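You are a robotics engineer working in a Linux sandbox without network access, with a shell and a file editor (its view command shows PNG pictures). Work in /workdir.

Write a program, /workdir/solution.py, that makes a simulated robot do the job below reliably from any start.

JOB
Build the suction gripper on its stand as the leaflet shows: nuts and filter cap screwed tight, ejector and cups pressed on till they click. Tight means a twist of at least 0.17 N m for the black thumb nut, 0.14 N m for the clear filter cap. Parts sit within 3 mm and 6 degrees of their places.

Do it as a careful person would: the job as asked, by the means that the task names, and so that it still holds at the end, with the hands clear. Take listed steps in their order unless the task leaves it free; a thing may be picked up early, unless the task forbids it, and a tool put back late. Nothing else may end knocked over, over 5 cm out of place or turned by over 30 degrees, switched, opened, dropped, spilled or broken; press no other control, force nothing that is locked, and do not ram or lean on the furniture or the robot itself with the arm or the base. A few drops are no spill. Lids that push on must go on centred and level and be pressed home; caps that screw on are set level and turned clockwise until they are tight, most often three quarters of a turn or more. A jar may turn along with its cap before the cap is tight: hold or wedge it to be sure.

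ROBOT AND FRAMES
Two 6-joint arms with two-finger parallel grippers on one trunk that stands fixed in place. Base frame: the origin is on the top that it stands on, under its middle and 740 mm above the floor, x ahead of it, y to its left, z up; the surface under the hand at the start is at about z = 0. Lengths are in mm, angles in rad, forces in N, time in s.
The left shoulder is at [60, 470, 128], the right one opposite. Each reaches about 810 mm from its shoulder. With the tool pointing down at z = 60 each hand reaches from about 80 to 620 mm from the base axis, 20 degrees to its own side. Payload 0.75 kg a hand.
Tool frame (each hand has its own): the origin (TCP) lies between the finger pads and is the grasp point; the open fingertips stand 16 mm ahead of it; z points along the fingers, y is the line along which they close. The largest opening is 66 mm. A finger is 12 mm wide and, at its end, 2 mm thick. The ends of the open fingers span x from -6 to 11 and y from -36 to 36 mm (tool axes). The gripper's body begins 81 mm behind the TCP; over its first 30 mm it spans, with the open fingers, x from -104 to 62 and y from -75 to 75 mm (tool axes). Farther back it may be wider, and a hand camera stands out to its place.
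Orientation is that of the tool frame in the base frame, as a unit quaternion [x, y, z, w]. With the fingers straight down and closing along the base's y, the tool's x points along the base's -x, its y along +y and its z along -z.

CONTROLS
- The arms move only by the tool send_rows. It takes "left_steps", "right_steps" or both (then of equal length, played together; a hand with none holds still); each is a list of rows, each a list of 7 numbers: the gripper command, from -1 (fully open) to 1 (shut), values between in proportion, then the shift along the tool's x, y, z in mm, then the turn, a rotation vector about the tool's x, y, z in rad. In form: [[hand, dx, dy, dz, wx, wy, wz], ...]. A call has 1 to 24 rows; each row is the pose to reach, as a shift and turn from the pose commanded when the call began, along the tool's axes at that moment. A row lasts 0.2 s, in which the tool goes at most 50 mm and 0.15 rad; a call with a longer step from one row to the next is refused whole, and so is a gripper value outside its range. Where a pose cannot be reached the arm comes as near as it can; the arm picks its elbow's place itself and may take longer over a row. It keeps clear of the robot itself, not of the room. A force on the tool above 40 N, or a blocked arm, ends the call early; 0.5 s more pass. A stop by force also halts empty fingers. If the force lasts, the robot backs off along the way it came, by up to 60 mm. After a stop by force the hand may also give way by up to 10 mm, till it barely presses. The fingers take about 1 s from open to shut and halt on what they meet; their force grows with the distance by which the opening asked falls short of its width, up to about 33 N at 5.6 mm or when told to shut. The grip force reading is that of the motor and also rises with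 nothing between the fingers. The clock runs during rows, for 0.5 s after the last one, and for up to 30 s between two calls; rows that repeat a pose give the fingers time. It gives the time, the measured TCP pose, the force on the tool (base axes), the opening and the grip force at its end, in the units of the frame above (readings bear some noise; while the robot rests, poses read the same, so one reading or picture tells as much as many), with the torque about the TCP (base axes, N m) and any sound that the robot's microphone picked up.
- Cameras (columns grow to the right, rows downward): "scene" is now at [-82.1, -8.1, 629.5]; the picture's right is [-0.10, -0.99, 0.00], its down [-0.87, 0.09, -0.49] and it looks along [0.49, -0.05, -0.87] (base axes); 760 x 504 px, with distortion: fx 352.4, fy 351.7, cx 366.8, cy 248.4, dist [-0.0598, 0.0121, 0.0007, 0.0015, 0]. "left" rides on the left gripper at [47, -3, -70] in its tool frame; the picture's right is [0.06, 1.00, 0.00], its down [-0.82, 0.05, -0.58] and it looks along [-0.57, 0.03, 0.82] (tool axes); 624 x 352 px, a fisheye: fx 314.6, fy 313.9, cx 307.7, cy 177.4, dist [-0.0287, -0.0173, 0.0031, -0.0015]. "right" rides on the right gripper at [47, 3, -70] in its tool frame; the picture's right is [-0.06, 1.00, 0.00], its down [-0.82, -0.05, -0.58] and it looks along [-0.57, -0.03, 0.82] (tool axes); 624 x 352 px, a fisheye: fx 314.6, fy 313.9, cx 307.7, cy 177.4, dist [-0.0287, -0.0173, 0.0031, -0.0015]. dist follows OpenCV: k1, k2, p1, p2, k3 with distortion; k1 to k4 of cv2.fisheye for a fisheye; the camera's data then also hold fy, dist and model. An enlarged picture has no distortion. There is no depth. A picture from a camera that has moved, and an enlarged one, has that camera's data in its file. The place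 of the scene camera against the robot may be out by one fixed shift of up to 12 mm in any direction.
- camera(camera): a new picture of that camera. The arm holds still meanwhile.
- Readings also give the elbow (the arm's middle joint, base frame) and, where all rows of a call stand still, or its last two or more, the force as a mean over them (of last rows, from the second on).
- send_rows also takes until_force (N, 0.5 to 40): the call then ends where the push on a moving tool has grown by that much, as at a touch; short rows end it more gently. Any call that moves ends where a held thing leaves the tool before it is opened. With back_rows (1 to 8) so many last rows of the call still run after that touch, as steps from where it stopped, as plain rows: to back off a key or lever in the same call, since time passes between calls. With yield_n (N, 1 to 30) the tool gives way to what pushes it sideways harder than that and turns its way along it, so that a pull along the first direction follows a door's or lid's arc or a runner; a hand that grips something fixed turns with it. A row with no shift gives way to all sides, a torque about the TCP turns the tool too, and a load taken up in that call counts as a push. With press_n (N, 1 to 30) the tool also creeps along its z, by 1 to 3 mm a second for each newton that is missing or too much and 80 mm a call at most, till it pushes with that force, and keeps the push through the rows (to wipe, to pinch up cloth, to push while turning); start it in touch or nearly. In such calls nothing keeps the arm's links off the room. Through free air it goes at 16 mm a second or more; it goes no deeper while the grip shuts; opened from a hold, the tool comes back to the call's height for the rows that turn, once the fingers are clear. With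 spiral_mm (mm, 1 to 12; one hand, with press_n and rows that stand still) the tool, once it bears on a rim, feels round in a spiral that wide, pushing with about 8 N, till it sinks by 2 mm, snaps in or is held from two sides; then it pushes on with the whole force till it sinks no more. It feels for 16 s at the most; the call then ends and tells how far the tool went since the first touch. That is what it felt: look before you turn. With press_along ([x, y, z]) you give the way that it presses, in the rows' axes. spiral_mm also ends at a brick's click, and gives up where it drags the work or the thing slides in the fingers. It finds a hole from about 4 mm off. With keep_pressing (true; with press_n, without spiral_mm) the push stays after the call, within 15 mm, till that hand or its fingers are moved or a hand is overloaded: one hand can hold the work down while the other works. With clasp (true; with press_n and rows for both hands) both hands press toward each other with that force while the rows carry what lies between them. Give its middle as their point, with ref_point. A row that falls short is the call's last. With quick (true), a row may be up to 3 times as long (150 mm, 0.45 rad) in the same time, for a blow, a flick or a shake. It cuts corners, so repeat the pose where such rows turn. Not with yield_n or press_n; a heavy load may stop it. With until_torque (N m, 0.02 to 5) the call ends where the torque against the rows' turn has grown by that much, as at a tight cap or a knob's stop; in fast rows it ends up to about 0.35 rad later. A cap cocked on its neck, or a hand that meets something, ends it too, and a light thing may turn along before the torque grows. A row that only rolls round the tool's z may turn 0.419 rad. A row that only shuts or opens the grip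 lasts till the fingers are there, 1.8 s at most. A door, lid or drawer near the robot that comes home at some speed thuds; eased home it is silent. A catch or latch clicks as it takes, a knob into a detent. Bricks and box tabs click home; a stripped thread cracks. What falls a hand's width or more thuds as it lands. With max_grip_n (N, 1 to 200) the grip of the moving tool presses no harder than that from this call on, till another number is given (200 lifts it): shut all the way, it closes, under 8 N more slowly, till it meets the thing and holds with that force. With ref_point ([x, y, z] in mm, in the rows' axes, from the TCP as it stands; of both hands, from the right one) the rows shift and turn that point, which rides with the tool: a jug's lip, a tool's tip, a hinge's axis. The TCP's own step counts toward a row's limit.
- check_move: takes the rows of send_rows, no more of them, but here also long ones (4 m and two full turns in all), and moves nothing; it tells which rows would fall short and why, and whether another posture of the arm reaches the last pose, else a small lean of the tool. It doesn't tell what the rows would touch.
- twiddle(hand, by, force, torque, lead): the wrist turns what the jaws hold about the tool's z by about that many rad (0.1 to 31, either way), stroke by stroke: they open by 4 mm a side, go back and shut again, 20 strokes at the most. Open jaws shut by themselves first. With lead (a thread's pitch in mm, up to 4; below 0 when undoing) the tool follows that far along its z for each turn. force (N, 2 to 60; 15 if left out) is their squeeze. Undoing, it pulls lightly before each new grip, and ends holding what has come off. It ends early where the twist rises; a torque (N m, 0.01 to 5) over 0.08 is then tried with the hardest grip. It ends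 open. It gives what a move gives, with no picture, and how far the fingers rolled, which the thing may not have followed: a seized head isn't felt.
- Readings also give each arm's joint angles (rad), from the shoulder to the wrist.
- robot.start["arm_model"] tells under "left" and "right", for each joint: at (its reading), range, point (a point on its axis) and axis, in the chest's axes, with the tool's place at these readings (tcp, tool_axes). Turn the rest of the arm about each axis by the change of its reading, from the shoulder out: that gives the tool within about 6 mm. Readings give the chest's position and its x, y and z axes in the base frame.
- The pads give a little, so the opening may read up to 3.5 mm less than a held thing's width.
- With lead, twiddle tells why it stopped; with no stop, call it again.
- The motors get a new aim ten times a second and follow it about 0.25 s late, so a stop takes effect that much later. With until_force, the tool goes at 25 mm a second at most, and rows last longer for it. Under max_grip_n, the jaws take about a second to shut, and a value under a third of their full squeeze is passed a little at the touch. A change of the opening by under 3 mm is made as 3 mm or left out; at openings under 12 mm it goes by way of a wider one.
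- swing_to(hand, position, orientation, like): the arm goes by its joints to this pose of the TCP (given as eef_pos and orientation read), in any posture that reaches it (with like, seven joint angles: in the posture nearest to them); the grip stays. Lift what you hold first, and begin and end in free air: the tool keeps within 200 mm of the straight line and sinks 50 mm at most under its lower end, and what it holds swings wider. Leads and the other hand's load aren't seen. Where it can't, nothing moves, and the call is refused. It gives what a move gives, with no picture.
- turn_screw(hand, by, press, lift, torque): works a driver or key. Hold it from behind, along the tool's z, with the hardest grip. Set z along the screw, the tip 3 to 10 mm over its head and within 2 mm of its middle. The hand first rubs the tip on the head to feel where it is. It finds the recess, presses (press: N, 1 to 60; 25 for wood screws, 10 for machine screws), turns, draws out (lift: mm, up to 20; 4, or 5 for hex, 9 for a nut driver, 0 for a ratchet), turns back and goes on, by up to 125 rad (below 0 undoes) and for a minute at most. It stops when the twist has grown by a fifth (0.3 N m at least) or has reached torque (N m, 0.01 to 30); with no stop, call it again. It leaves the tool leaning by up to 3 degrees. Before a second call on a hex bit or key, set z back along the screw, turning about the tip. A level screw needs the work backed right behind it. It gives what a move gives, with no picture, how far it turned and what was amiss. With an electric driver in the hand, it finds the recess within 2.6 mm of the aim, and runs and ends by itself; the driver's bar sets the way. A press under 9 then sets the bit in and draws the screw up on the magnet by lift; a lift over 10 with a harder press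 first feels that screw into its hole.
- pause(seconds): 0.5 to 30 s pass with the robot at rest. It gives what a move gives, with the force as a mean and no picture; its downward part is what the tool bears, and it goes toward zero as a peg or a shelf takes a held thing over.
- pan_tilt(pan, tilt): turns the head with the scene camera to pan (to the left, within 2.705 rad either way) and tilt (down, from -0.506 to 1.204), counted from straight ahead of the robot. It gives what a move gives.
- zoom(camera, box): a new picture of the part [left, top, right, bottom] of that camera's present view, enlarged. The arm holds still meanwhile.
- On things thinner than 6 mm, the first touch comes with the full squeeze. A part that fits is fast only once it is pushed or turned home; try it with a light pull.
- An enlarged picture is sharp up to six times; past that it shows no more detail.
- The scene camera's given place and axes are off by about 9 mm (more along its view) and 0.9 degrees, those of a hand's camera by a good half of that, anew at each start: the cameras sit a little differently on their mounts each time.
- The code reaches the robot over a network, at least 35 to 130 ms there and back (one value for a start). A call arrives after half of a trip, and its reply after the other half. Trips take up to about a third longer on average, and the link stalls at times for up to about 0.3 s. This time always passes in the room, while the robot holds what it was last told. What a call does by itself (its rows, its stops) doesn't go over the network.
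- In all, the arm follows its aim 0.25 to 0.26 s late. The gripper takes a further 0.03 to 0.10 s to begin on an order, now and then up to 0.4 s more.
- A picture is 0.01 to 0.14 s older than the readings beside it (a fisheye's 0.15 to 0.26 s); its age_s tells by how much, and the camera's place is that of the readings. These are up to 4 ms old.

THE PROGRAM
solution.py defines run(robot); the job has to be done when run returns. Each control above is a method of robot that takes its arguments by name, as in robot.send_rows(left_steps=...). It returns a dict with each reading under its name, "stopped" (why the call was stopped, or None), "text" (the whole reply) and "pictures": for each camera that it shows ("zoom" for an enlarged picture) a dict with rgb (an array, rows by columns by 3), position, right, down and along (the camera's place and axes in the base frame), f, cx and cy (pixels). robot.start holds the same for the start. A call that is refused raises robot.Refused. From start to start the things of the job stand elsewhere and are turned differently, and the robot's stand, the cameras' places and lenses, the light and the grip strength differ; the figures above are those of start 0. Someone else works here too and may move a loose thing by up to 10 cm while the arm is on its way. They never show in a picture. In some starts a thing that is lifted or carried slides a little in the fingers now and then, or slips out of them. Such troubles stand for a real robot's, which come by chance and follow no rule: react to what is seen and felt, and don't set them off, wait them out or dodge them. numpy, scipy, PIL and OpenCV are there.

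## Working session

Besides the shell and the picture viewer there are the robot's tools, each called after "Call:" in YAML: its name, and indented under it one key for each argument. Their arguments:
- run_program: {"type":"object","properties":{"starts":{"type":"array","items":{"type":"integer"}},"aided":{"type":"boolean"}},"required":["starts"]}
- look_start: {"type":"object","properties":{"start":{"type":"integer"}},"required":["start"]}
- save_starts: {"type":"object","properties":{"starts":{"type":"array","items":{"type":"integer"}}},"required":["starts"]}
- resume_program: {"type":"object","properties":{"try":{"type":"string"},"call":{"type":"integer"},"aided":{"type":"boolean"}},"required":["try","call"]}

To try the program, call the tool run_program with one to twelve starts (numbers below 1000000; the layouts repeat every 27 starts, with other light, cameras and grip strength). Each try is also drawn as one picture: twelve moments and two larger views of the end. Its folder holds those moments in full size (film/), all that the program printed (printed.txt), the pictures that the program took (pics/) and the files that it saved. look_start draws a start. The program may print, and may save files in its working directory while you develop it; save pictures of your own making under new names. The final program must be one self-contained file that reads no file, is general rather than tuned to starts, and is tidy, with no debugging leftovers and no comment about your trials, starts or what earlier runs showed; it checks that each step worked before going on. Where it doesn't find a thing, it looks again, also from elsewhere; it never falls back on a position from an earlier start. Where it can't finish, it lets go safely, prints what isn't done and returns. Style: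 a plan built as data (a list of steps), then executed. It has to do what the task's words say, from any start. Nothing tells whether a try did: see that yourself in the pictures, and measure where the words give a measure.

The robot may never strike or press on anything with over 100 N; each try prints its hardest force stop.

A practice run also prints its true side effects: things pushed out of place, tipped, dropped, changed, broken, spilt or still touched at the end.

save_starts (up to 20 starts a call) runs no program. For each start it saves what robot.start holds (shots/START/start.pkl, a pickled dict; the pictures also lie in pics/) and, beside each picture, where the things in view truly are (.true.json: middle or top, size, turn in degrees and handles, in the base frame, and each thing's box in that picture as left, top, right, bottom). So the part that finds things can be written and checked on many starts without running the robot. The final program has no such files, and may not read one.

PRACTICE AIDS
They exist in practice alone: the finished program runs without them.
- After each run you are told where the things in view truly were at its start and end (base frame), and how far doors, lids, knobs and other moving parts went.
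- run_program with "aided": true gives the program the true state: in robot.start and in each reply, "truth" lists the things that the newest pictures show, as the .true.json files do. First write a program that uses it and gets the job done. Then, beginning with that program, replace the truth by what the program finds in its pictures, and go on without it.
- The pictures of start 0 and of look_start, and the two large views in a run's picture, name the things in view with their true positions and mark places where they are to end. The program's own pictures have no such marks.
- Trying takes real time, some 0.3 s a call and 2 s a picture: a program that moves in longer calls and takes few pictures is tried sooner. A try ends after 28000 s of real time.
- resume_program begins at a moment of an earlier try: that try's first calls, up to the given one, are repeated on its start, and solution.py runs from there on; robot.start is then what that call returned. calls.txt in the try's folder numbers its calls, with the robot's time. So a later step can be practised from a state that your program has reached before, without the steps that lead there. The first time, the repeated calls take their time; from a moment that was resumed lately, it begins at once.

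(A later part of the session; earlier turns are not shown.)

```bash
cd /workdir; cat src/45_grips.py
```

```text
# ---------------------------------------------------------------- ways to hold the parts, and routes to their seats

PAD_X = 3.0
HOVER = 55.0
PLAYS = ((7.0, 0.0), (4.5, 0.2), (2.5, 1.8))
CROWDING = ((16, 0.1), (10, 0.3), (6, 0.8), (4, 2.0), (2, 5.0), (0, np.inf))
RELAY_COST, POOR_SIGHT_COST = 3.5, 4.0
SHARED_SPOT = np.array([170.0, 0.0])

# A hold: the point between the pads, how far it lies along the tool's z, the part's width there, the turn that lays
# the part's y along the line on which the fingers close, their greatest lean about that line (degrees), a cost, and
# whether it is firm enough to fit the part.
Hold = collections.namedtuple("Hold", "point depth width turn lean cost fits", defaults=[True])
ACROSS, FLAT, ENDS = np.eye(3), rot_z(np.pi / 2), rot_x(np.pi / 2)
HOLDS = {
    "manifold": [Hold((0, 0, 10), 11.5, 56, ACROSS, 30, 0), *[Hold((x, 0, 10), 11.5, 56, ACROSS, 15, 4) for x in (-22, 22)]],
    "plunger": [Hold((0, 0, 36), 6, 9.6, ACROSS, 180, 0), Hold((0, 0, 23), 13, 10, ACROSS, 180, 2),
                Hold((0, 0, 47), 10, 10, ACROSS, 30, 2), Hold((0, 0, 27.5), 13.5, 55, ENDS, 0, 6)],
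    "keeper": [Hold((0, 0, 4), 11, 52, ACROSS, 30, 0), Hold((0, 0, 4), 14, 52, ACROSS, 8, 2)],
    "nut": [Hold((0, 0, 10), 9.5, 23.4, ACROSS, 180, 0), Hold((0, 0, 10.5), 13, 23.4, ACROSS, 180, 0.9),
            Hold((0, 0, 7.5), 9, 15, ENDS, 0, 1)],
    "filter": [Hold((0, 0, 13), 8, 14, ACROSS, 180, 0), Hold((0, 0, 13), 13, 14, ACROSS, 180, 1),
               Hold((0, 0, 11), 12, 22, ENDS, 0, 2)],
    "cap": [Hold((0, 0, 23), 6, 31.6, ACROSS, 180, 0), Hold((0, 0, 24), 12, 31.6, ACROSS, 180, 0.8),
            Hold((0, 0, 18), 6, 36, ENDS, 0, 2)],
    "ejector": [Hold((0, 0, 24), 8, 40, ACROSS, 180, 0), Hold((0, 0, 24), 12, 40, ACROSS, 180, 0.5),
                Hold((0, 0, 28), 10, 18, FLAT, 180, 0.3), Hold((0, 7, 28), 11, 56, ENDS, 180, 3)],
    "cup": [Hold((0, 0, 17), 8, 21, ACROSS, 180, 0), Hold((0, 0, 17), 12, 21, ACROSS, 180, 0.6),
            Hold((0, 0, 4), 11, 14, ACROSS, 180, 2.5, False), Hold((0, 0, 13.5), 10, 27, ENDS, 0, 2)]}

Move = collections.namedtuple("Move", "cost arm thing hold grip destination final")


@functools.cache
def grips_of(kind):
    """Tool poses in the part's frame, by hold and by spin about its axis, and the hold that each row belongs to."""
    grips = []
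    for hold in HOLDS[kind.name]:
        leans = [angle for angle in np.arange(-180, 180, 7.5) if abs(angle) <= hold.lean]
        for angle, flip in itertools.product(leans, (0, np.pi) if kind.folds == 1 or not hold.lean else (0,)):
            turn = hold.turn @ rot_y(angle * DEGREE) @ FINGERS_DOWN @ rot_z(flip)
            grips.append((frame(turn, hold.point - turn @ (PAD_X, 0, hold.depth)), hold))
    tools, holds = zip(*grips)
    spins = np.array([frame(rot_z(2 * np.pi * k / kind.folds)) for k in range(kind.folds)])
    return spins @ np.array(tools)[:, None], holds


def crowding(relief, poses, points, wider, under):
    """For each pose, a cost that grows as its points come near what stands on the bench."""
    world = points @ poses[:, :3, :3].transpose(0, 2, 1) + poses[:, None, :3, 3]
    cells, costs = relief.cells(world), np.zeros(len(poses))
    for margin, cost in CROWDING:
        costs[(relief.grown(margin + wider)[cells] > world[..., 2] - under).any(1)] = cost
    return costs


def hand_crowding(relief, tools, opening, spare=0):
    blades, body = hand_points(round(opening))
    return np.maximum(crowding(relief, tools, blades, spare, 1.5 + spare), crowding(relief, tools, body, 6, 6 + spare))


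def arm_strain(relief, arm, joints):
    """For each posture, a cost that grows near the end of the reach; infinite out of range or in collision."""
    _, elbows, wrists = arm.layout(joints)
    forearm = np.linspace(elbows, wrists, 6, axis=1)
    blocked = (relief.at(forearm, 56) > forearm[..., 2] - 50).any(1) | ~in_range(joints)
    cramped = np.minimum(joints - JOINTS_LOW, JOINTS_HIGH - joints) / [0.2, 0.1, 0.5, 0.3, 0.3, 0.3]
    return np.where(blocked, np.inf, (np.clip(1 - cramped, 0, 1) ** 2).sum(1) * 1.5)


def opening_costs(relief, tools, width, plays=PLAYS):
    """For each play between the open fingers and the part, what it costs to have the hand at these poses."""
    return np.array([hand_crowding(relief, tools, min(width + 2 * play, WIDEST)) + cost for play, cost in plays])


def best_opening(relief, tool, width):
    return min(width + 2 * PLAYS[opening_costs(relief, tool[None], width).argmin()][0], WIDEST)


def tool_costs(relief, arms, tools, widths, plays=PLAYS[1:], headroom=HOVER):
    """What it costs each arm to come down on each of these tool poses, round parts of these widths."""
    tilt, roll = np.arccos(np.clip(-tools[:, 2, 2], -1, 1)) / (50 * DEGREE), np.abs(tools[:, 2, 1]) / DEGREE
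    common = np.where((tilt < 1.25) & (roll < 22), 0.6 * tilt ** 2 + tilt ** 4 + (roll / 12) ** 2, np.inf)
    for width in set(widths):
        chosen = np.isfinite(common) & (widths == width)
        common[chosen] += opening_costs(relief, tools[chosen], width, plays).min(0)
    costs, chosen = np.array([common] * len(arms)), np.isfinite(common)
    for row, arm in zip(costs, arms if chosen.any() else ()):
        row[chosen] += np.max([arm_strain(relief, arm, arm.solve(raised(tools[chosen], h))) for h in (0, headroom)], 0)
    return costs


def grip_costs(relief, arms, kind, pose, **options):
    """What it costs each arm to take the part at this pose by each of its grips."""
    grips, holds = grips_of(kind)
    widths = np.repeat([hold.width for hold in holds], kind.folds)
    return tool_costs(relief, arms, pose @ grips.reshape(-1, 4, 4), widths, **options).reshape(len(arms), len(holds), -1)


def fitting_costs(relief, arm, kind, seat):
    """What it costs to fit the part by each grip: it has to be firm, and a small part in clear view, not end on."""
    (grips, holds), eye, middle = grips_of(kind), arm.mount[:, 3], apply(seat, kind.shape.middle)
    end_on = grips[:, :, 2, :3] @ unit(eye[:3]) > np.cos(20 * DEGREE)
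    sight_lines = np.linspace(middle, (seat @ grips @ eye)[..., :3], 21)[5:]
    hidden = (relief.at(sight_lines, 2) > sight_lines[..., 2]).any(0)
    return np.where([[hold.fits] for hold in holds], POOR_SIGHT_COST * kind.small * (end_on | hidden), np.inf)


def relay_poses(bench, relief, kind):
    """Ways to set a part down on bare places, well apart, where both arms have the best chance of reaching it."""
    grid = level_grid((240, 0, 0), 340, 10).reshape(-1, 3)
    room = np.sum([relief.at(grid, round(kind.shape.radius) + rim) < 1 for rim in (14, 30, 46, 62)], 0)
    spots = []
    for k in np.argsort(np.linalg.norm(grid[:, :2] - SHARED_SPOT, axis=1) / 70 - room):
        if len(spots) < 3 and room[k] and bench.inset(grid[k]) > 90 and all(norm(grid[k] - s) > 80 for s in spots):
            spots.append(grid[k])
    turns = [turn for rest in kind.rests for turn in kind.turned(rest, 45)]
    return [kind.squared(shift(*spot) @ turn) for spot in spots for turn in turns]


def first_move(bench, arms, thing, seat, depth, failures, direct=True, relays=False):
    """The first move of the cheapest way to bring the thing to its seat: at once, or by way of relays on the bench."""
    kind, relief = thing.kind, bench.relief([thing])
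    grips, holds = grips_of(kind)
    hold_costs = np.array([hold.cost for hold in holds])
    thing.pose = kind.squared(thing.pose)
    picks = grip_costs(relief, arms, kind, thing.pose) + hold_costs[:, None]
    for tool in failures:
        misses = np.linalg.norm((thing.pose @ grips - tool)[..., :3, :] * [60, 60, 60, 1], axis=(2, 3))
        picks += 3 * np.exp(-(misses / 40) ** 2)
    ends = [seat] + (relay_poses(bench, relief, kind) if relays else [])
    tables = [grip_costs(relief, arms, kind, seat, headroom=depth + 30) + fitting_costs(relief, arms[0], kind, seat)]
    tables += [grip_costs(relief, arms, kind, pose, plays=PLAYS[1:2]) for pose in ends[1:]]
    best = np.array([table.min(2) for table in tables])
    links = (best[:, None] + best[None] + hold_costs).min((2, 3)) + RELAY_COST
    onward = np.r_[0, links[1:, 0]]
    onward = np.minimum(onward, (links + onward).min(1))
    if not direct:
        onward = np.r_[np.inf, np.minimum(onward[1:], 20)]
    totals = picks.min(2) + best + onward[:, None, None]
    end, side, hold = np.unravel_index(totals.argmin(), totals.shape)
    grip, last = (grips[hold, table[side, hold].argmin()] for table in (picks, tables[end]))
    return Move(totals.min(), arms[side], thing, holds[hold], grip, ends[end] @ last @ inverse(grip), end == 0)


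def best_move(bench, arms, things, seat, depth, failures):
    """The cheapest move that brings one of these things nearer to the seat; relays are tried only at need."""
    for relays in (False, True):
        moves = [first_move(bench, arms, thing, seat, depth, failures, relays=relays) for thing in things]
        move = min(moves, key=lambda move: move.cost)
        if move.cost < RELAY_COST + 2:
            break
    return move


def rolled(arm, tool, angle):
    """The tool pose turned about its z, so that the arm's last joint stands at this angle."""
    return tool @ frame(rot_z(angle - arm.solve(tool)[5]))


def best_stroke(relief, arms, tool, width):
    """The arm that can turn its hand farthest at this pose, and the first and last angle of its last joint."""
    angles, strokes = np.linspace(-2.5, 2.5, 26), []
    for arm in arms:
        tools = np.array([rolled(arm, tool, angle) for angle in angles])
        costs = tool_costs(relief, [arm], tools, np.full(len(tools), width))[0]
        strokes += [(angles[b] - angles[a] - costs[a:b + 1].mean(), arm, angles[a], angles[b])
                    for a, b in itertools.combinations(range(len(angles)), 2)]
    worth, *stroke = max(strokes, key=lambda entry: entry[0])
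    if np.isinf(worth):
        raise Trouble("there is no room to turn the hand")
    return stroke


def route(relief, arm, pose):
    """Joint angles at the corners of the best clear way to a true pose, or None."""
    start, ends, ways = arm.pose(), np.array([arm.joints, arm.solve(pose)]), []
    for height, tucked in itertools.product((0, 130, 180, 240, 320), (False, True)):
        tops = arm.solve([raised(end, max(height - end[2, 3], 0)) for end in (start, pose)])
        tops = np.where(in_range(tops)[:, None], tops, ends)
        inner = arm.solve(frame(FINGERS_DOWN, arm.shoulder * [1, 1, 0] + (300, 0, max(height, 130))))
        hubs = np.where([1, 0, 0, 0, 0, 1], tops, inner) if tucked else []
        corners = np.array([ends[0], tops[0], *hubs, tops[1], ends[1]])
        joints = np.vstack([np.linspace(a, b, int(np.abs(b - a).max() / 0.04) + 2) for a, b in zip(corners, corners[1:])])
        tools = arm.layout(joints)[0]
        away = np.min([np.linalg.norm(tools[:, :2, 3] - end[:2, 3], axis=1) for end in (start, pose)], 0) > 25
        costs = np.zeros(len(tools))
        for spare, chosen, worst in ((0, away | True, 40), (14, away, 3)):
            near = hand_crowding(relief, tools[chosen], arm.opening, spare)
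            if arm.part:
                near += crowding(relief, tools[chosen] @ arm.hold, arm.part.shape.dots, spare, spare - 2)
            costs[chosen] += np.minimum(near, worst)
        costs += 40 * np.isinf(arm_strain(relief, arm, joints))
        ways.append((costs.sum() + 0.03 * len(joints), corners[1:]))
    return min(ways, key=lambda way: way[0])
```

```bash
cd /workdir; cat src/50_cell.py
```

```text
# ---------------------------------------------------------------- looking and handling

HEAD_TILT = 1.15
PARKS = {"left": (380, 430, 250), "right": (380, -400, 250)}
VANTAGES = {"left": ((250, 250, 130, 0), (250, 120, 140, -60), (250, 60, 140, -120)),
            "right": ((250, -300, 130, 0), (250, -120, 140, 60), (230, -60, 130, 120))}


class Cell:
    """The robot at its bench: what it knows, and the skills that the steps are made of."""

    def __init__(self, robot):
        self.robot, self.bench = robot, Bench()
        self.arms = [Arm(robot, name) for name in SHOULDERS]
        self.head, self.failures, self.last_place = None, [], SHARED_SPOT

    def travel(self, arm, pose):
        """Bring the tool to a true pose by a clear way; the other arm makes room first."""
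        for other in self.arms:
            if other is not arm and self.off_park(other) > 60:
                self.park(other)
        self.move(arm, pose)

    def move(self, arm, pose):
        if norm(gap(pose, arm.pose()) * [1, 1, 1, 100, 100, 100]) > 120:
            arm.fix = np.eye(4)
        cost, corners = route(self.bench.relief([arm.part]), arm, pose)
        arm.bear_for(raised(pose, -25))
        reply = arm.come_down(corners, 28 if arm.part else 40)
        note('  move', arm.name, 'cost', cost, pose[:3, 3].round(), deg6(gap(arm.pose(), pose)))  #DEV
        if reply["stopped"] or norm(arm.pose()[:3, 3] - pose[:3, 3]) > 30:
            raise Trouble(f"the {arm.name} arm fell short: {reply['stopped']}")

    def park(self, arm):
        self.move(arm, frame(FINGERS_DOWN, PARKS[arm.name]))

    @staticmethod
    def off_park(arm):
        return norm(arm.pose()[:3, 3] - PARKS[arm.name])

    def head_picture(self):
        """The whole bench, stitched from enlargements of the head camera's view."""
        lens = self.robot.start["pictures"]["scene"]
        size = np.array(lens["rgb"].shape[1::-1])
        tile = np.round(0.68 * lens["f"] * size / size[0])
        pictures = []
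        for middle in itertools.product((-0.53, 0.05, 0.62), (-0.31, -0.02, 0.26)):
            corner = np.clip(np.round([lens["cx"], lens["cy"]] + lens["f"] * np.array(middle) - tile / 2), 0, size - tile)
            box = np.r_[corner, corner + tile].astype(int).tolist()
            pictures.append(self.robot.zoom(camera="scene", box=box)["pictures"]["zoom"])
        return stitched(pictures)

    def survey(self, hints=()):
        """Park the arms and bring the map up to date with the head camera; hints are things that may be there."""
        bench = self.bench
        for arm in self.arms:
            if self.off_park(arm) > 30:
                self.park(arm)
        if self.head is None:
            self.robot.pan_tilt(pan=0.0, tilt=HEAD_TILT)
            view = self.first_sight(self.head_picture())
        else:
            view = View(self.head_picture(), *self.head)
        bench.update(view, hints)
        note('survey', [(t.kind.name, round(t.score, 2), t.middle.round().tolist()) for t in bench.things if not t.fitted])  #DEV
        show(view, bench.bodies(), 'survey')  #DEV
        return view

    def first_sight(self, picture):
        """Find where the head camera truly is, from the arms' bases and the large things on the bench."""
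        bench, bases = self.bench, self.bench.fixtures[:2]
        balance = View(picture, np.eye(4)).white_balance()
        view = View(picture, camera_pose(picture), balance)
        locate(view, bases, view, stiffness((11, 11, 14, 0.7, 0.7, 0.7)))
        bench.trace(view)
        bench.find(view, [kind for kind in KINDS.values() if not kind.small])
        for reaches in ((6, 4, 2), (4, 2)):
            free = {body: tied(body, (20, 20, 0.05, 0.02, 0.02, 3)) for body in bench.landmarks()}
            fit([view], bench.landmarks() + bases, free | {view: stiffness((12, 12, 12, 1, 1, 1))}, reaches=reaches)
        bench.trace(view)
        bench.fixtures += [Body(KEEPER_REST, raised(keeper.pose, -keeper.kind.lift)) for keeper in bench.named("keeper")]
        for stand in bench.named("stand"):
            stand.fitted = True
        self.head = view.pose, balance
        return view

    def calibrate(self, arm):
        """Learn the arm's errors from pictures of the bench taken in several postures."""
        arm.grip, mounted, sightings = -1.0, False, 0
        for x, y, z, yaw in VANTAGES[arm.name]:
            self.travel(arm, frame(rot_z(yaw * DEGREE) @ FINGERS_DOWN, (x, y, z)))
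            mounted = mounted or arm.calibrate()
            sightings += mounted and self.localise(arm, arm.look(WIDE))
        if sightings < 2:
            raise Trouble(f"the {arm.name} hand's camera couldn't be placed")

    def localise(self, arm, view, anchors=()):
        """Correct the arm's pose by the large things in the picture, above all by the anchors."""
        others, fingers, fix = self.bench.bodies([arm.part]), view.riders, arm.fix
        guess = view.pose  #DEV
        arm.fix = np.eye(4)
        view.pose = arm.pose() @ arm.mount
        if arm.part:
            view.riders = [*fingers, Body(arm.part.shape, inverse(arm.mount) @ arm.hold)]
        loose = [body for body in self.bench.landmarks() if body in others and body not in anchors
                 and view.holds(view.project(apply(body.pose, body.shape.dots)), -60).mean() > 0.1]
        result = 0.0
        if loose or anchors:
            information = np.linalg.inv(arm.camera_doubt()[1])
            result, information = locate(view, [*anchors, *loose], view, information, others, loose)
        note('  localise', result, ''.join(b.kind.name[0] for b in (*anchors, *loose)), deg6(gap(view.pose @ inverse(arm.mount), arm.pose())))  #DEV
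        if result > FAIR_SCORE:
            arm.learn(view.pose, information)
        else:
            arm.fix = fix
        view.pose, view.riders = arm.pose() @ arm.mount, fingers
        if arm.part:
            arm.part.pose = arm.pose() @ arm.hold
        return result > FAIR_SCORE

    def refind(self, view, thing, spreads):
        """Fit a thing that is about where it is thought to be. Returns whether it is there."""
        start = thing.pose
        thing.score = pursue(view, thing, spreads, np.eye(3), self.bench.bodies(), FAIR_SCORE)
        thing.pose = thing.kind.like(thing.pose, start) if thing.score > POOR_SCORE else start
        note('  refind', thing.kind.name, _DEV['tries'], np.r_[thing.middle - apply(start, thing.shape.middle), deg6(gap(thing.pose, start))[3:]], true(thing))  #DEV
        show(view, [b for b in self.bench.bodies() if b is thing or norm(b.middle - thing.middle) < 200], thing.kind.name)  #DEV
        return thing.score > POOR_SCORE

    def spot(self, view, thing):
        """Find a loose thing again; where it isn't clearly as it was, try all the ways in which it may rest."""
        turn, start = 140 / thing.shape.radius, thing.pose
        self.refind(view, thing, [(2.5, 2.5, 0.8, turn / 8, turn / 8, turn), (6, 6, 1.2, turn / 8, turn / 8, 2 * turn)])
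        known, reach = self.bench.bodies([thing]), thing.shape.radius + 30
        for rare in (False, True):
            if thing.score < (FAIR_SCORE if rare else GOOD_SCORE):
                rivals = self.bench.candidates(view, thing.kind, known, thing.middle, reach, rare)
                if rare:
                    rivals.append(leaning := Thing(thing.kind, start))
                    leaning.score = pursue(view, leaning, [thing.kind.leaning], np.eye(3), known, 0) - 0.08
                for rival in rivals:
                    if rival.score > max(thing.score + 0.06, FAIR_SCORE):
                        note('  rival', rival.score, rival.middle - thing.middle, angle_between(rival.pose[:3, 2], thing.pose[:3, 2]), true(rival))  #DEV
                        thing.pose, thing.score = thing.kind.like(rival.pose, start), rival.score
        if thing.score < POOR_SCORE:
            thing.lost = True
            self.bench.mistrust(thing)
            raise Trouble(f"the {thing.kind.name} isn't where it was")

    def measure(self, arm, view):
        """Find how the part sits in the fingers: follow its sketch, or else fit its drawing and sketch it anew.

        Returns whether it was seen.
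        """
        part, tool, turn = arm.part, arm.pose(), 40 / arm.part.shape.radius
        spreads = [(1.2, 0.4, 1.2, turn / 3, turn, turn / 3), (3, 0.4, 3, turn / 3, 2 * turn, turn / 3),
                   (4, 0.6, 4, turn / 2, 8 * turn, turn / 2)]
        if arm.sketch and abs(arm.opening - arm.sketched_at) < 1.5:
            trace, best = Body(arm.sketch, part.pose), arm.sketch.score
            unmoved = score(view, trace)
            result = pursue(view, trace, spreads, tool[:3, :3], (), 0.88 * best)
            if result > 0.72 * best:
                was = part.pose  #DEV
                if result > unmoved + 0.05 * best:
                    part.pose, arm.hold = trace.pose, inverse(tool) @ trace.pose
                note('  follow', part.kind.name, unmoved / best, np.array(_DEV['tries']) / best * 100, deg6(gap(part.pose, was)) if part.pose is not was else '', arm.opening)  #DEV
                show(view, [b for b in self.bench.bodies() if norm(b.middle - part.middle) < 200], 'held')  #DEV
                return True
            note('  sketch lost', unmoved / best, np.array(_DEV['tries']) / best * 100)  #DEV
        across, others = arm.hold[1, :3], self.bench.bodies([part])
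        squashed = part.kind.soft and arm.opening < 0.85 * np.ptp(part.shape.skin @ across)
        bodies = [Body(shape, part.pose) for shape in [part.shape] + [Squashed(part.shape, across)] * bool(squashed)]
        results = [pursue(view, body, spreads, tool[:3, :3], others, FAIR_SCORE) for body in bodies]
        body, seen = bodies[np.argmax(results)], max(results) > POOR_SCORE
        was = part.pose  #DEV
        body.pose = part.pose = part.kind.like(body.pose, part.pose) if seen else part.pose
        note('  held', part.kind.name, np.array(results) * 100, np.r_[part.middle - apply(was, part.shape.middle), deg6(gap(part.pose, was))[3:]], true(part))  #DEV
        show(view, [b for b in self.bench.bodies() if norm(b.middle - part.middle) < 200], part.kind.name)  #DEV
        arm.hold, arm.sketch, arm.sketched_at = inverse(tool) @ part.pose, Sketch(view, body), arm.opening
        return seen

    def pick(self, move):
        """Grip the thing as planned. Returns False, with nothing gripped, if it lies otherwise than was thought."""
        arm, thing = move.arm, move.thing
        note(' plan', arm.name, thing.kind.name, move.cost, thing.middle.round(), 'final' if move.final else move.destination[:3, 3].round(), 'w', move.hold.width, 'tilts', [round(np.degrees(np.arccos(-(p @ move.grip)[2, 2].clip(-1, 1)))) for p in (thing.pose, move.destination)])  #DEV
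        if np.isinf(move.cost):
            thing.lost = True
            raise Trouble(f"there is no way to get hold of the {thing.kind.name}")
        planned = thing.pose @ move.grip
        opening = best_opening(self.bench.relief([thing]), planned, move.hold.width)
        arm.grip = grip_for(opening)
        self.travel(arm, raised(planned, HOVER))
        height = min(thing.skin[:, 2].max() - planned[2, 3] + FINGERTIPS + 9, 42)
        for attempt in range(4):
            view = arm.look(CLOSE if attempt else WIDE)
            if not attempt:
                self.localise(arm, view)
            self.spot(view, thing)
            tool = thing.pose @ move.grip
            if norm(gap(tool, planned) * [1, 1, 1, 30, 30, 30]) > 6 + 3 * attempt:
                return False
            if attempt and norm(gap(tool, arm.pose())[:2]) < 1.5:
                break
            arm.settle(raised(tool, height), within=1.0)
        arm.glide(tool)
        note('  at grip', deg6(gap(arm.pose(), tool)))  #DEV
        arm.set_opening(0, max_grip_n=SOFT_GRIP if thing.kind.soft else FULL_GRIP)
        note('  shut', arm.opening, deg6(gap(arm.pose(), tool)))  #DEV
        if not -(8 if thing.kind.soft else 4) < arm.opening - move.hold.width < 4:
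            self.failures.append(planned)
            self.bench.mistrust(thing)
            arm.set_opening(opening)
            raise Trouble(f"the fingers didn't close on the {thing.kind.name} as they should")
        arm.take(thing, move.hold.point, move.grip[:3, 1])
        self.measure(arm, arm.look(CLOSE))
        return True

    def let_go(self, arm, rest):
        """Open the fingers as far as there is room and rise, leaving the part to rest at this pose."""
        part, arm.part = arm.part, None
        part.pose = rest
        arm.set_opening(best_opening(self.bench.relief([part]), arm.pose(), arm.opening + 1.5))
        arm.rise(HOVER, 10)

    def set_down(self, arm, destination):
        """Put the held part on the bench at this pose, and see how it has come to rest."""
        part = arm.part
        self.travel(arm, raised(destination @ inverse(arm.hold), 35))
        self.localise(arm, arm.look(WIDE))
        self.measure(arm, arm.look(CLOSE))
        arm.settle(raised(part.kind.like(destination, part.pose) @ inverse(arm.hold), 8), within=2.0)
        arm.lower((arm.pose() @ arm.hold)[2, 3] - destination[2, 3])
        pose = arm.pose() @ arm.hold
        self.let_go(arm, frame(part.kind.like(destination, pose)[:3, :3], np.r_[pose[:2, 3], destination[2, 3]]))
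        self.spot(arm.look(CLOSE), part)

    def put_aside(self, arm):
        """Put the held part back, or down on a bare place if that suits the hand better."""
        part, relief = arm.part, self.bench.relief([arm.part])
        spins = [frame(rot_z(2 * np.pi * k / part.kind.folds)) for k in range(part.kind.folds)]
        poses = [pose @ spin for pose in relay_poses(self.bench, relief, part.kind) for spin in spins if part.kind.small]
        poses = np.array(poses + [part.origin] * bool(not poses or part.origin[2, 3] < STAND_TOP))
        costs = tool_costs(relief, [arm], poses @ inverse(arm.hold), np.full(len(poses), arm.opening))[0]
        self.set_down(arm, poses[costs.argmin()])

    def withdraw(self, arm):
        """Rise straight up till the hand is clear of the work; empty fingers open a little first."""
        if arm.pose()[2, 3] < 130:
            if not arm.part and arm.grip > grip_for(arm.opening - 3):
                arm.set_opening(arm.opening + 12)
            pose = arm.pose()
            rises = [rise for rise in (155 - pose[2, 3], 45, 25) if in_range(arm.solve(raised(pose, rise)))]
            if rises:
                arm.rise(rises[0])

    def recover(self, hints=()):
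        """Empty the hands, and look at the whole bench again."""
        self.last_place = max(self.arms, key=self.off_park).pose()[:2, 3]
        for arm in self.arms:
            self.withdraw(arm)
            if arm.part:
                self.put_aside(arm)
        self.survey(hints)

    def stand_down(self):
        """Empty the hands and park them; a part for which no place is found is set down where it is."""
        with contextlib.suppress(Trouble, self.robot.Refused, ValueError):
            self.recover()
        for arm in self.arms:
            with contextlib.suppress(Trouble, self.robot.Refused):
                if arm.part:
                    arm.lower(arm.part.skin[:, 2].min())
                    self.let_go(arm, arm.pose() @ arm.hold)

    def search(self, kind, hints=()):
        """Look for one more thing of this kind with the hand cameras, beginning where the last trouble was."""
        bench, relief, known = self.bench, self.bench.relief(), len(self.bench.named(kind.name))
        spots = [spot for spot in level_grid((260, 0, 0), 480, 160).reshape(-1, 3) if bench.inset(spot) > 0]
        for spot in sorted(spots, key=lambda spot: norm(spot[:2] - self.last_place)):
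            yaws = np.arange(0, 360, 30) * DEGREE
            tools = np.array([frame(rot_z(yaw) @ FINGERS_DOWN, spot + rot_z(yaw) @ (-70, 0, 130)) for yaw in yaws])
            costs = tool_costs(relief, self.arms, tools, np.full(len(tools), 52.0), headroom=0) + np.cos(yaws) / 2
            side, best = np.unravel_index(costs.argmin(), costs.shape)
            if np.isfinite(costs.min()):
                arm = self.arms[side]
                arm.grip = -1.0
                self.travel(arm, tools[best])
                view = arm.look(WIDE)
                self.localise(arm, view)
                bench.find(view, [kind], hints, middle=spot, reach=200)
                show(view, bench.bodies(), 'search')  #DEV
                if len(bench.named(kind.name)) > known:
                    return
        if not bench.loose(kind.name):
            raise Trouble(f"no {kind.name} is to be seen")

    def line_up(self, arm, seat, anchors, heights):
        """Bring the held part straight over its seat, at each of these heights in turn."""
        part = arm.part
        for attempt in range(len(heights) + 3):
            view = arm.look(CLOSE)
            self.localise(arm, view, anchors)
            self.measure(arm, view)
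            home = part.kind.like(seat, part.pose)
            miss = gap(part.pose, home)
            note('  line up', deg6(miss), true(part, anchors[0]))  #DEV
            if norm(miss[3:]) > 20 * DEGREE:
                raise Trouble(f"the {part.kind.name} has turned in the fingers")
            if attempt >= len(heights) and norm(miss * np.r_[1, 1, 0, [part.shape.radius / 2] * 3]) < 1.1:
                break
            arm.settle(raised(home @ inverse(arm.hold), heights[min(attempt, len(heights) - 1)]))
```

```bash
cd /workdir; cat src/60_plan.py; cat src/dev.py
```

```text
# ---------------------------------------------------------------- the steps

# A seat: the part, its place in the manifold's frame, its height over that place at the first touch, the greatest
# height at which it has entered, the hardest push that it may need, whether it clicks, and the twist that it needs.
Seat = collections.namedtuple("Seat", "part place depth entered push clicks twist", defaults=[0, False, 0.0])
SEATS = {
    "manifold": [Seat("manifold", (0, 0, 0), 15, 6.0)],
    "plunger": [Seat("plunger", (x, y, 8), 12, 7.5) for x, y in PLUNGER_PLACES],
    "keeper": [Seat("keeper", (-43, 0, 23), 40, 4.0)],
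    "nut": [Seat("nut", (x, y, 31), 15, 10.5, twist=0.17) for x, y in STUD_PLACES],
    "filter": [Seat("filter", (*BOSS_PLACE, 28), 12, 6.0, 32)],
    "cap": [Seat("cap", (*BOSS_PLACE, 20), 30, 9.0, twist=0.14)],
    "ejector": [Seat("ejector", (59, 0, 12), 8, 10.0, 36, True)],
    "cup": [Seat("cup", (x, y, 54), 9, 8.3, 36, True) for x, y in sorted(PLUNGER_PLACES)]}
FOOTPRINT = (135, 60)
ASIDES = ((0, 0), (0, 0), (1.3, 0), (-1.3, 0), (0, 1.3), (0, -1.3))
TOLERANCE, PRESSING_LEAN, TWIST_RESERVE, TRIAL_LIFT = 3.0, 4 * DEGREE, 0.11, 10.0
ATTEMPTS, STROKES = 8, 16


class Builder(Cell):
    """The steps of the leaflet."""

    def __init__(self, robot):
        super().__init__(robot)
        self.seated, self.begun, self.done = {}, set(), set()

    def base(self):
        """The thing that the next part goes on."""
        return self.seated.get(SEATS["manifold"][0]) or self.bench.named("stand")[0]

    def pose_of(self, seat):
        base = self.base()
        return base.pose @ shift(*seat.place) @ shift(z=STAND_TOP * (base.kind.name == "stand"))

    def miss(self, seat, part):
        """Shift and turn from the seat to the part."""
        return gap(part.pose, part.kind.like(self.pose_of(seat), part.pose))

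    def in_the_way(self, things):
        back = inverse(self.base().pose)
        return [thing for thing in things if (np.abs(apply(back, thing.skin)[:, :2]) < FOOTPRINT).all(1).any()]

    def guesses(self, seat):
        """How a part may sit in its seat, if it has slipped out of the fingers there."""
        if seat not in self.begun or seat in self.seated:
            return []
        return [Thing(KINDS[seat.part], raised(self.pose_of(seat), seat.depth * share)) for share in (0, 0.4, 0.8)]

    def prepare(self):
        """Map the bench and learn the arms' errors."""
        self.survey()
        for arm in reversed(self.arms):
            self.calibrate(arm)
        if not self.bench.named("stand"):
            self.search(KINDS["stand"])
        self.base().fitted = True

    def clear_stand(self):
        """Set aside the small parts that lie where the assembly will cover them."""
        for _ in range(2 * ATTEMPTS):
            moves = []
            for thing in self.in_the_way(thing for thing in self.bench.things if thing.kind.small):
                seat = SEATS[thing.kind.name][0]
                moves.append(first_move(self.bench, self.arms, thing, self.pose_of(seat), seat.depth, self.failures,
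                                        direct=False, relays=True))
            move = min(moves, key=lambda move: move.cost, default=None)
            if move is None or np.isinf(move.cost):
                return
            if self.pick(move):
                move.arm.rise(HOVER)
                self.set_down(move.arm, move.destination)

    def put(self, seat):
        """Bring a part to its seat, by way of the bench if it has to be turned or passed to the other hand."""
        if self.bench.lacks(KINDS[seat.part]):
            self.search(KINDS[seat.part], self.guesses(seat))
        for _ in range(ATTEMPTS):
            if seat in self.seated:
                return
            things = self.in_the_way(self.bench.loose(seat.part)) or self.bench.loose(seat.part)
            move = best_move(self.bench, self.arms, things, self.pose_of(seat), seat.depth, self.failures)
            if not self.pick(move):
                continue
            if self.has_entered(seat, move.thing) and self.finish(move.arm, seat):
                return
            self.lift_off(move.arm, HOVER)
            if move.final:
                return self.insert(move.arm, seat, move.destination)
            self.set_down(move.arm, move.destination)
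        raise Trouble(f"the {seat.part} didn't get to its seat")

    def insert(self, arm, seat, planned):
        """Line the held part up and fit it; if it catches, lift it and try again a little aside."""
        self.travel(arm, raised(planned @ inverse(arm.hold), seat.depth + 30))
        self.begun.add(seat)
        for attempt, aside in enumerate(ASIDES):
            heights = (seat.depth + 10, seat.depth + 5)[attempt > 0:]
            self.line_up(arm, self.pose_of(seat) @ shift(*aside), [self.base()], heights)
            if self.finish(arm, seat):
                return
            self.lift_off(arm, seat.depth + 12 - self.miss(seat, arm.part)[2])
            if attempt % 2:
                arm.sketch = None
        raise Trouble(f"the {seat.part} doesn't go into its seat")

    def finish(self, arm, seat):
        """Lower the held part into its seat, push it home and let go. Returns False, still holding it, if it catches."""
        if arm.part.kind.soft:
            arm.set_opening(0, max_grip_n=FULL_GRIP)
        for _ in range(4):
            arm.lower(self.miss(seat, arm.part)[2])
            self.sight(arm)
            if arm.clicked or self.miss(seat, arm.part)[2] < seat.entered or not arm.feel_round():
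                break
        if not (arm.clicked or self.has_entered(seat, arm.part)) or (seat.push and not self.push_home(arm, seat)):
            return False
        self.release(arm, seat)
        return True

    def sight(self, arm):
        """Look where the held part is. Returns whether the picture shows both it and the work as they should be."""
        view = arm.look(CLOSE)
        seen = [self.localise(arm, view, [self.base()]), self.measure(arm, view)]
        note('  seen', arm.part.kind.name, deg6(self.miss(_DEV['seat'], arm.part)), true(arm.part, self.base()))  #DEV
        return all(seen)

    def lift_off(self, arm, height):
        """Rise with the held part; off the assembly only a little at first, to see that the part comes free."""
        part, start, rest = arm.part, arm.pose(), arm.pose() @ arm.hold
        if self.seated and self.in_the_way([part]):
            arm.rise(TRIAL_LIFT, 3)
            lifted = (arm.pose() @ arm.hold)[2, 3]
            seen = self.sight(arm)
            note('  trial lift', lifted - rest[2, 3], 'lag', lifted - part.pose[2, 3], seen)  #DEV
            if not seen or part.pose[2, 3] < lifted - 0.4 * TRIAL_LIFT:
                arm.lower(lifted - rest[2, 3] - STEP)
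                self.let_go(arm, rest)
                raise Trouble(f"the {part.kind.name} doesn't come free")
        arm.rise(start[2, 3] + height - arm.pose()[2, 3], 9)

    def has_entered(self, seat, part):
        """Whether the part is so deep in its seat as to be guided by it; one that clicks has to stand square on it."""
        miss = self.miss(seat, part)
        room, lean = (TOLERANCE, PRESSING_LEAN) if seat.clicks else (8.0, 15 * DEGREE)
        return norm(miss[:2]) < room and -7 < miss[2] < seat.entered and norm(miss[3:5]) < lean

    def push_home(self, arm, seat):
        """Push the held part harder and harder, unless it slides off. Returns whether it has gone home."""
        start, (astray, too_deep) = arm.pose(), (3, -1) if seat.clicks else (5, 4)
        arm.call("pause", seconds=0.5)
        for force in range(8, seat.push + 1, 4):
            moved = gap(arm.pose(), start)
            if arm.clicked or norm(moved[:2]) > astray or -moved[2] > seat.depth + too_deep:
                break
            arm.press(force)
        arm.press(0)
        if not arm.clicked:
            self.sight(arm)
        return arm.clicked or (not seat.clicks and self.has_entered(seat, arm.part))

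    def release(self, arm, seat):
        """Let go of the part; unless it is pressed fast, see that it stays in its seat."""
        part, home = arm.part, arm.part.kind.like(self.pose_of(seat), arm.part.pose)
        height = np.clip(self.miss(seat, part)[2], 0, seat.entered) * (seat.twist > 0)
        if seat.push:
            part.fitted, self.seated[seat] = True, part
        self.let_go(arm, raised(home, height))
        if not seat.push:
            view, turn = arm.look(CLOSE), 40 / part.shape.radius
            self.localise(arm, view, [self.base()])
            seen = self.refind(view, part, [(1, 1, 2, turn, turn, turn), (2, 2, 4, 2 * turn, 2 * turn, turn)])
            miss, highest = self.miss(seat, part), seat.entered if seat.twist else TOLERANCE
            note('  seated', seat.part, deg6(miss), true(part, self.base()))  #DEV
            if not seen or norm(miss[:2]) > TOLERANCE + 1 or miss[2] > highest + 1:
                raise Trouble(f"the {seat.part} didn't stay in its seat")
            part.pose, part.fitted, self.seated[seat] = raised(home, miss[2] * (seat.twist > 0)), True, part

    def tighten(self, seat):
        """Screw a part down, stroke by stroke, till the wrist bears a good deal more than the twist that it needs."""
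        part, hold = self.seated[seat], HOLDS[seat.part][0]
        grasp = frame(FINGERS_DOWN, np.add(hold.point, UP * (hold.depth + 2)))
        arm, first, last = best_stroke(self.bench.relief([part]), self.arms, self.pose_of(seat) @ grasp, hold.width)
        wanted, arm.grip = seat.twist + TWIST_RESERVE, grip_for(hold.width + 9)
        self.travel(arm, raised(rolled(arm, part.pose @ grasp, first), 45))
        self.localise(arm, arm.look(WIDE), [self.base()])
        for _ in range(STROKES):
            self.close_round(arm, seat, rolled(arm, part.pose @ grasp, first), hold.width)
            twist = arm.screw(last, wanted)
            arm.set_opening(hold.width + 9)
            view = arm.look(CLOSE)
            self.localise(arm, view, [self.base()])
            self.refind(view, part, [(1, 1, 3, 1, 1, 1)])
            height = float(np.clip(self.miss(seat, part)[2], 0, seat.entered))
            note('  height', self.miss(seat, part)[2], true(part, self.base()))  #DEV
            part.pose = raised(self.pose_of(seat), height)
            if twist > seat.twist and height > TOLERANCE + 1:
                arm.unscrew(first, last)
            elif twist >= wanted:
                return self.withdraw(arm)
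            elif twist > seat.twist:
                wanted = max(wanted - 0.03, seat.twist + 0.04)
            arm.roll(first - arm.aim[5])
            self.localise(arm, arm.look(CLOSE), [self.base()])
        raise Trouble(f"the {seat.part} doesn't get tight")

    def close_round(self, arm, seat, tool, width):
        """Shut the fingers on the part in this seat, from this tool pose; if it is gone, it has to be put again."""
        note('  off', deg6(gap(arm.pose(), tool)))  #DEV
        if norm(gap(arm.pose(), tool) * [1, 1, 0.8, 40, 40, 0]) > 3.5:
            clear = self.seated[seat].skin[:, 2].max() - tool[2, 3] + FINGERTIPS + 4
            for height in (clear + 8, clear):
                arm.settle(raised(tool, height))
                self.localise(arm, arm.look(CLOSE), [self.base()])
            arm.glide(tool, 4)
            if norm(gap(arm.pose(), tool)[:3]) > 7:
                raise Trouble(f"the fingers didn't get round the {seat.part}")
        arm.set_opening(0, max_grip_n=FULL_GRIP)
        if arm.opening < width - 8:
            self.seated.pop(seat).lost = True
            self.done = {step for step in self.done if step.seat != seat}
        if abs(arm.opening - width + 1) > 2.5:
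            arm.set_opening(width + 9)
            raise Trouble(f"the fingers didn't close on the {seat.part} as they should")

    def clear_hands(self):
        for arm in self.arms:
            self.withdraw(arm)
            self.park(arm)


# ---------------------------------------------------------------- the plan

Step = collections.namedtuple("Step", "words action seat", defaults=[None])
PLAN = [
    Step("map the bench", Builder.prepare),
    Step("clear the stand", Builder.clear_stand),
    Step("set the manifold on the stand", Builder.put, SEATS["manifold"][0]),
    *[Step(f"put in plunger {k}", Builder.put, seat) for k, seat in enumerate(SEATS["plunger"], 1)],
    Step("lay on the keeper plate", Builder.put, SEATS["keeper"][0]),
    *[Step(f"set on nut {k}", Builder.put, seat) for k, seat in enumerate(SEATS["nut"], 1)],
    *[Step(f"screw nut {k} tight", Builder.tighten, seat) for k, seat in enumerate(SEATS["nut"], 1)],
    Step("put on the filter", Builder.put, SEATS["filter"][0]),
    Step("set on the filter cap", Builder.put, SEATS["cap"][0]),
    Step("screw the filter cap tight", Builder.tighten, SEATS["cap"][0]),
    Step("press in the ejector", Builder.put, SEATS["ejector"][0]),
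    *[Step(f"press on cup {k}", Builder.put, seat) for k, seat in enumerate(SEATS["cup"], 1)],
    Step("take the hands clear", Builder.clear_hands),
]


def run(robot):
    """Always take the first step that isn't done; after trouble, put things in order before going on."""
    builder, setbacks, troubled = Builder(robot), collections.Counter(), False
    resume(builder)  #DEV
    while left := [step for step in PLAN if step not in builder.done]:
        step = left[0]
        if setbacks[step] == ATTEMPTS:
            builder.stand_down()
            print("Not done:", "; ".join(step.words for step in left))
            return
        try:
            if troubled:
                builder.recover(builder.guesses(step.seat))
            checkpoint(builder, PLAN.index(step)); _DEV['seat'] = step.seat; note('STEP', PLAN.index(step), step.words)  #DEV
            step.action(builder, *([step.seat] if step.seat else []))
            builder.done.add(step)
            troubled = False
        except (Trouble, robot.Refused, ValueError) as trouble:
            print(f"{step.words}: {trouble}")
            note('TROUBLE', trouble, '' if isinstance(trouble, Trouble) else _tb.format_exc())  #DEV
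            setbacks[step] += 1
            troubled = True
    print("The suction gripper is built.")
# ---- development harness
import pickle as _pickle, time as _time, traceback as _tb, os as _os, json as _json
cv2.setNumThreads(1)
np.set_printoptions(linewidth=220, suppress=True, precision=1)
class Recorder:
    def __init__(s, robot):
        s._r = robot; s.start = robot.start; s.Refused = robot.Refused; s.n = 0; s.t = 0; s.truth = None
        s._f = open('rec.pkl', 'wb'); _pickle.dump(robot.start, s._f)
    def __getattr__(s, name):
        def call(**kw):
            s.n += 1
            r = getattr(s._r, name)(**kw); s.t = r.get('time', s.t); s.truth = r.get('truth', s.truth)
            d = dict(r); d['pictures'] = {k: {a: b for a, b in v.items() if a != 'rgb'} for k, v in r['pictures'].items()}
            _pickle.dump((s.n, name, kw, d), s._f); s._f.flush()
            if r.get('stopped'): note('STOPPED', name, r['stopped'])
            extra = [l for l in r['text'].split('\n') if l and not l.startswith(('time', 'left_', 'right_', 'chest', 'head', 'left joints', 'right joints'))]
            if extra and name not in ('zoom', 'camera'): note('TEXT', name, ' / '.join(extra)[:600])
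            return r
        return call
_DEV = {}
def note(*a):
    if 'log' not in _DEV: _DEV['log'] = open('log.txt', 'w')
    R = _DEV.get('robot')
    print('[%d %.0fs c%.0f]' % (R.n, R.t, _time.process_time()) if R else '', *[('%.2f' % x if isinstance(x, (float, np.floating)) else x) for x in a], file=_DEV['log'], flush=True)
def show(view, bodies, tag):
    im = np.clip(view.rgb[:, :, ::-1], 0, 255).astype(np.uint8).copy()
    for b in bodies:
        P, uv, n, pt = view.edges(b, bodies, 9.0)
        if not len(P): continue
        pl, st = view.steps_across(uv, n, 3); ok = ((np.abs(pl) < 1.2) & (st > 0)).any(1)
        for u, o in zip(uv, ok): cv2.circle(im, tuple((u * 16).astype(int)), 16, (0, 255, 0) if o else (255, 0, 255), -1, cv2.LINE_AA, 4)
    _os.makedirs('dbg', exist_ok=True); n = _DEV['robot'].n
    cv2.putText(im, '%d %s' % (n, tag), (5, 22), 0, 0.7, (0, 255, 255), 2)
    cv2.imwrite('dbg/%04d_%s.jpg' % (n, tag.replace(' ', '_')), im)
    with open('views.pkl', 'ab') as f: _pickle.dump((n, tag, view.pose, [(r.pose) for r in view.riders], [(b.kind.name, b.pose) for b in bodies if isinstance(b, Thing)]), f)
def _plain(a): return {k: (v.__dict__ if isinstance(v, Sketch) else v) for k, v in a.__dict__.items() if k not in ('robot', 'part')}
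def deg6(g): return np.asarray(g) * [1, 1, 1, 57.3, 57.3, 57.3]
def checkpoint(builder, number):
    B = builder.bench; R = _DEV['robot']
    st = dict(step=number, call=R.n, time=R.t, pictures={k: v for k, v in R.start['pictures'].items()} if number == 0 else None, head=builder.head, low=B.low, high=B.high,
              rests=[b.pose for b in B.fixtures[3:]], things=[(t.kind.name, t.pose, t.fitted, t.score) for t in B.things],
              seated=[(tuple(s)[:2], B.things.index(t)) for s, t in builder.seated.items() if t in B.things],
              arms=[_plain(a) for a in builder.arms])
    if _DEV.get('pictures') and st['pictures'] is None and not _DEV.get('saved'): st['pictures'] = _DEV['pictures']
    _DEV['saved'] = True
    with open('states.pkl', 'ab') as f: _pickle.dump(st, f)
def resume(builder):
    _DEV['builder'] = builder
    if not _RESUME: return 0
    run, step = _RESUME; f = open('/workdir/runs/%s/states.pkl' % run, 'rb'); S = []
    while True:
        try: S.append(_pickle.load(f))
        except EOFError: break
    st = [s for s in S if s['step'] == step][0]; B = builder.bench
    _DEV['robot'].n = st['call']
    builder.head, B.low, B.high = st['head'], st['low'], st['high']
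    B.fixtures += [Body(KEEPER_REST, p) for p in st['rests']]
    for n, p, fitted, sc in st['things']:
        t = Thing(KINDS[n], p); t.fitted, t.score = fitted, sc; B.things.append(t)
    seats = [s.seat for s in PLAN if s.seat]; builder.done = set(PLAN[:step]); builder.begun = {s.seat for s in PLAN[:step] if s.seat}
    for (name, place), k in st['seated']:
        builder.seated[min((s for s in seats if s.part == name), key=lambda s: norm(np.subtract(s.place, place)))] = B.things[k]
    for a, d in zip(builder.arms, st['arms']):
        a.__dict__.update(d); a.sketch = None; was = a.joints; a.read(_DEV['now']); a.aim = a.joints
        note('resumed', a.name, deg6(gap(a.pose(), a.pose(was))))
    return step
_run = run
def run(robot):
    _DEV['robot'] = R = Recorder(robot)
    if _RESUME:
        _DEV['now'] = robot.start
        _DEV['pictures'] = _pickle.load(open('/workdir/runs/%s/states.pkl' % _RESUME[0], 'rb'))['pictures']
        R.start = _pickle.load(open('/workdir/runs/%s/rec.pkl' % _RESUME[0], 'rb')); R.start['pictures'] = _DEV['pictures']
    try: _run(R)
    except Exception: note(_tb.format_exc()); print(_tb.format_exc()[-150:])
def _snapshot(builder, arm):
    B = builder.bench
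    return dict(call=_DEV['robot'].n, arm=arm.name, head=builder.head, low=B.low, high=B.high, rests=[b.pose for b in B.fixtures[3:]],
                things=[(t.kind.name, t.pose, t.fitted, t.score) for t in B.things], held=B.things.index(arm.part) if arm.part in B.things else None,
                arms=[_plain(a) for a in builder.arms])
_look = Arm.look
def _look_and_dump(arm, trim):
    view = _look(arm, trim)
    if 'builder' in _DEV:
        with open('looks.pkl', 'ab') as f: _pickle.dump(_snapshot(_DEV['builder'], arm), f)
    return view
Arm.look = _look_and_dump
def true(thing, base=None):
    """the true middle less the believed one (against the base's, if given), and the true tilt"""
    T = _DEV['robot'].truth or []
    def near(t):
        c = [x for x in T if t.kind.name in x['name'].split() and 'holder' not in x['name'] and not (t.kind.name == 'filter' and 'cap' in x['name'])]
        return min(c, key=lambda x: norm(x['centre'] - t.middle)) if c else None
    x = near(thing)
    if x is None: return ''
    d = x['centre'] - thing.middle
    if base is not None:
        b = near(base) or _DEV.get(base.kind.name)
        if b is None: return ''
        _DEV[base.kind.name] = b; d = d - (b['centre'] - base.middle) * [1, 1, 0]
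    return 'TRUE%+.1f,%+.1f,%+.1f/t%d~%d' % (*d, x['tilt'], np.degrees(np.arccos(np.clip(thing.pose[2, 2], -1, 1))))
```

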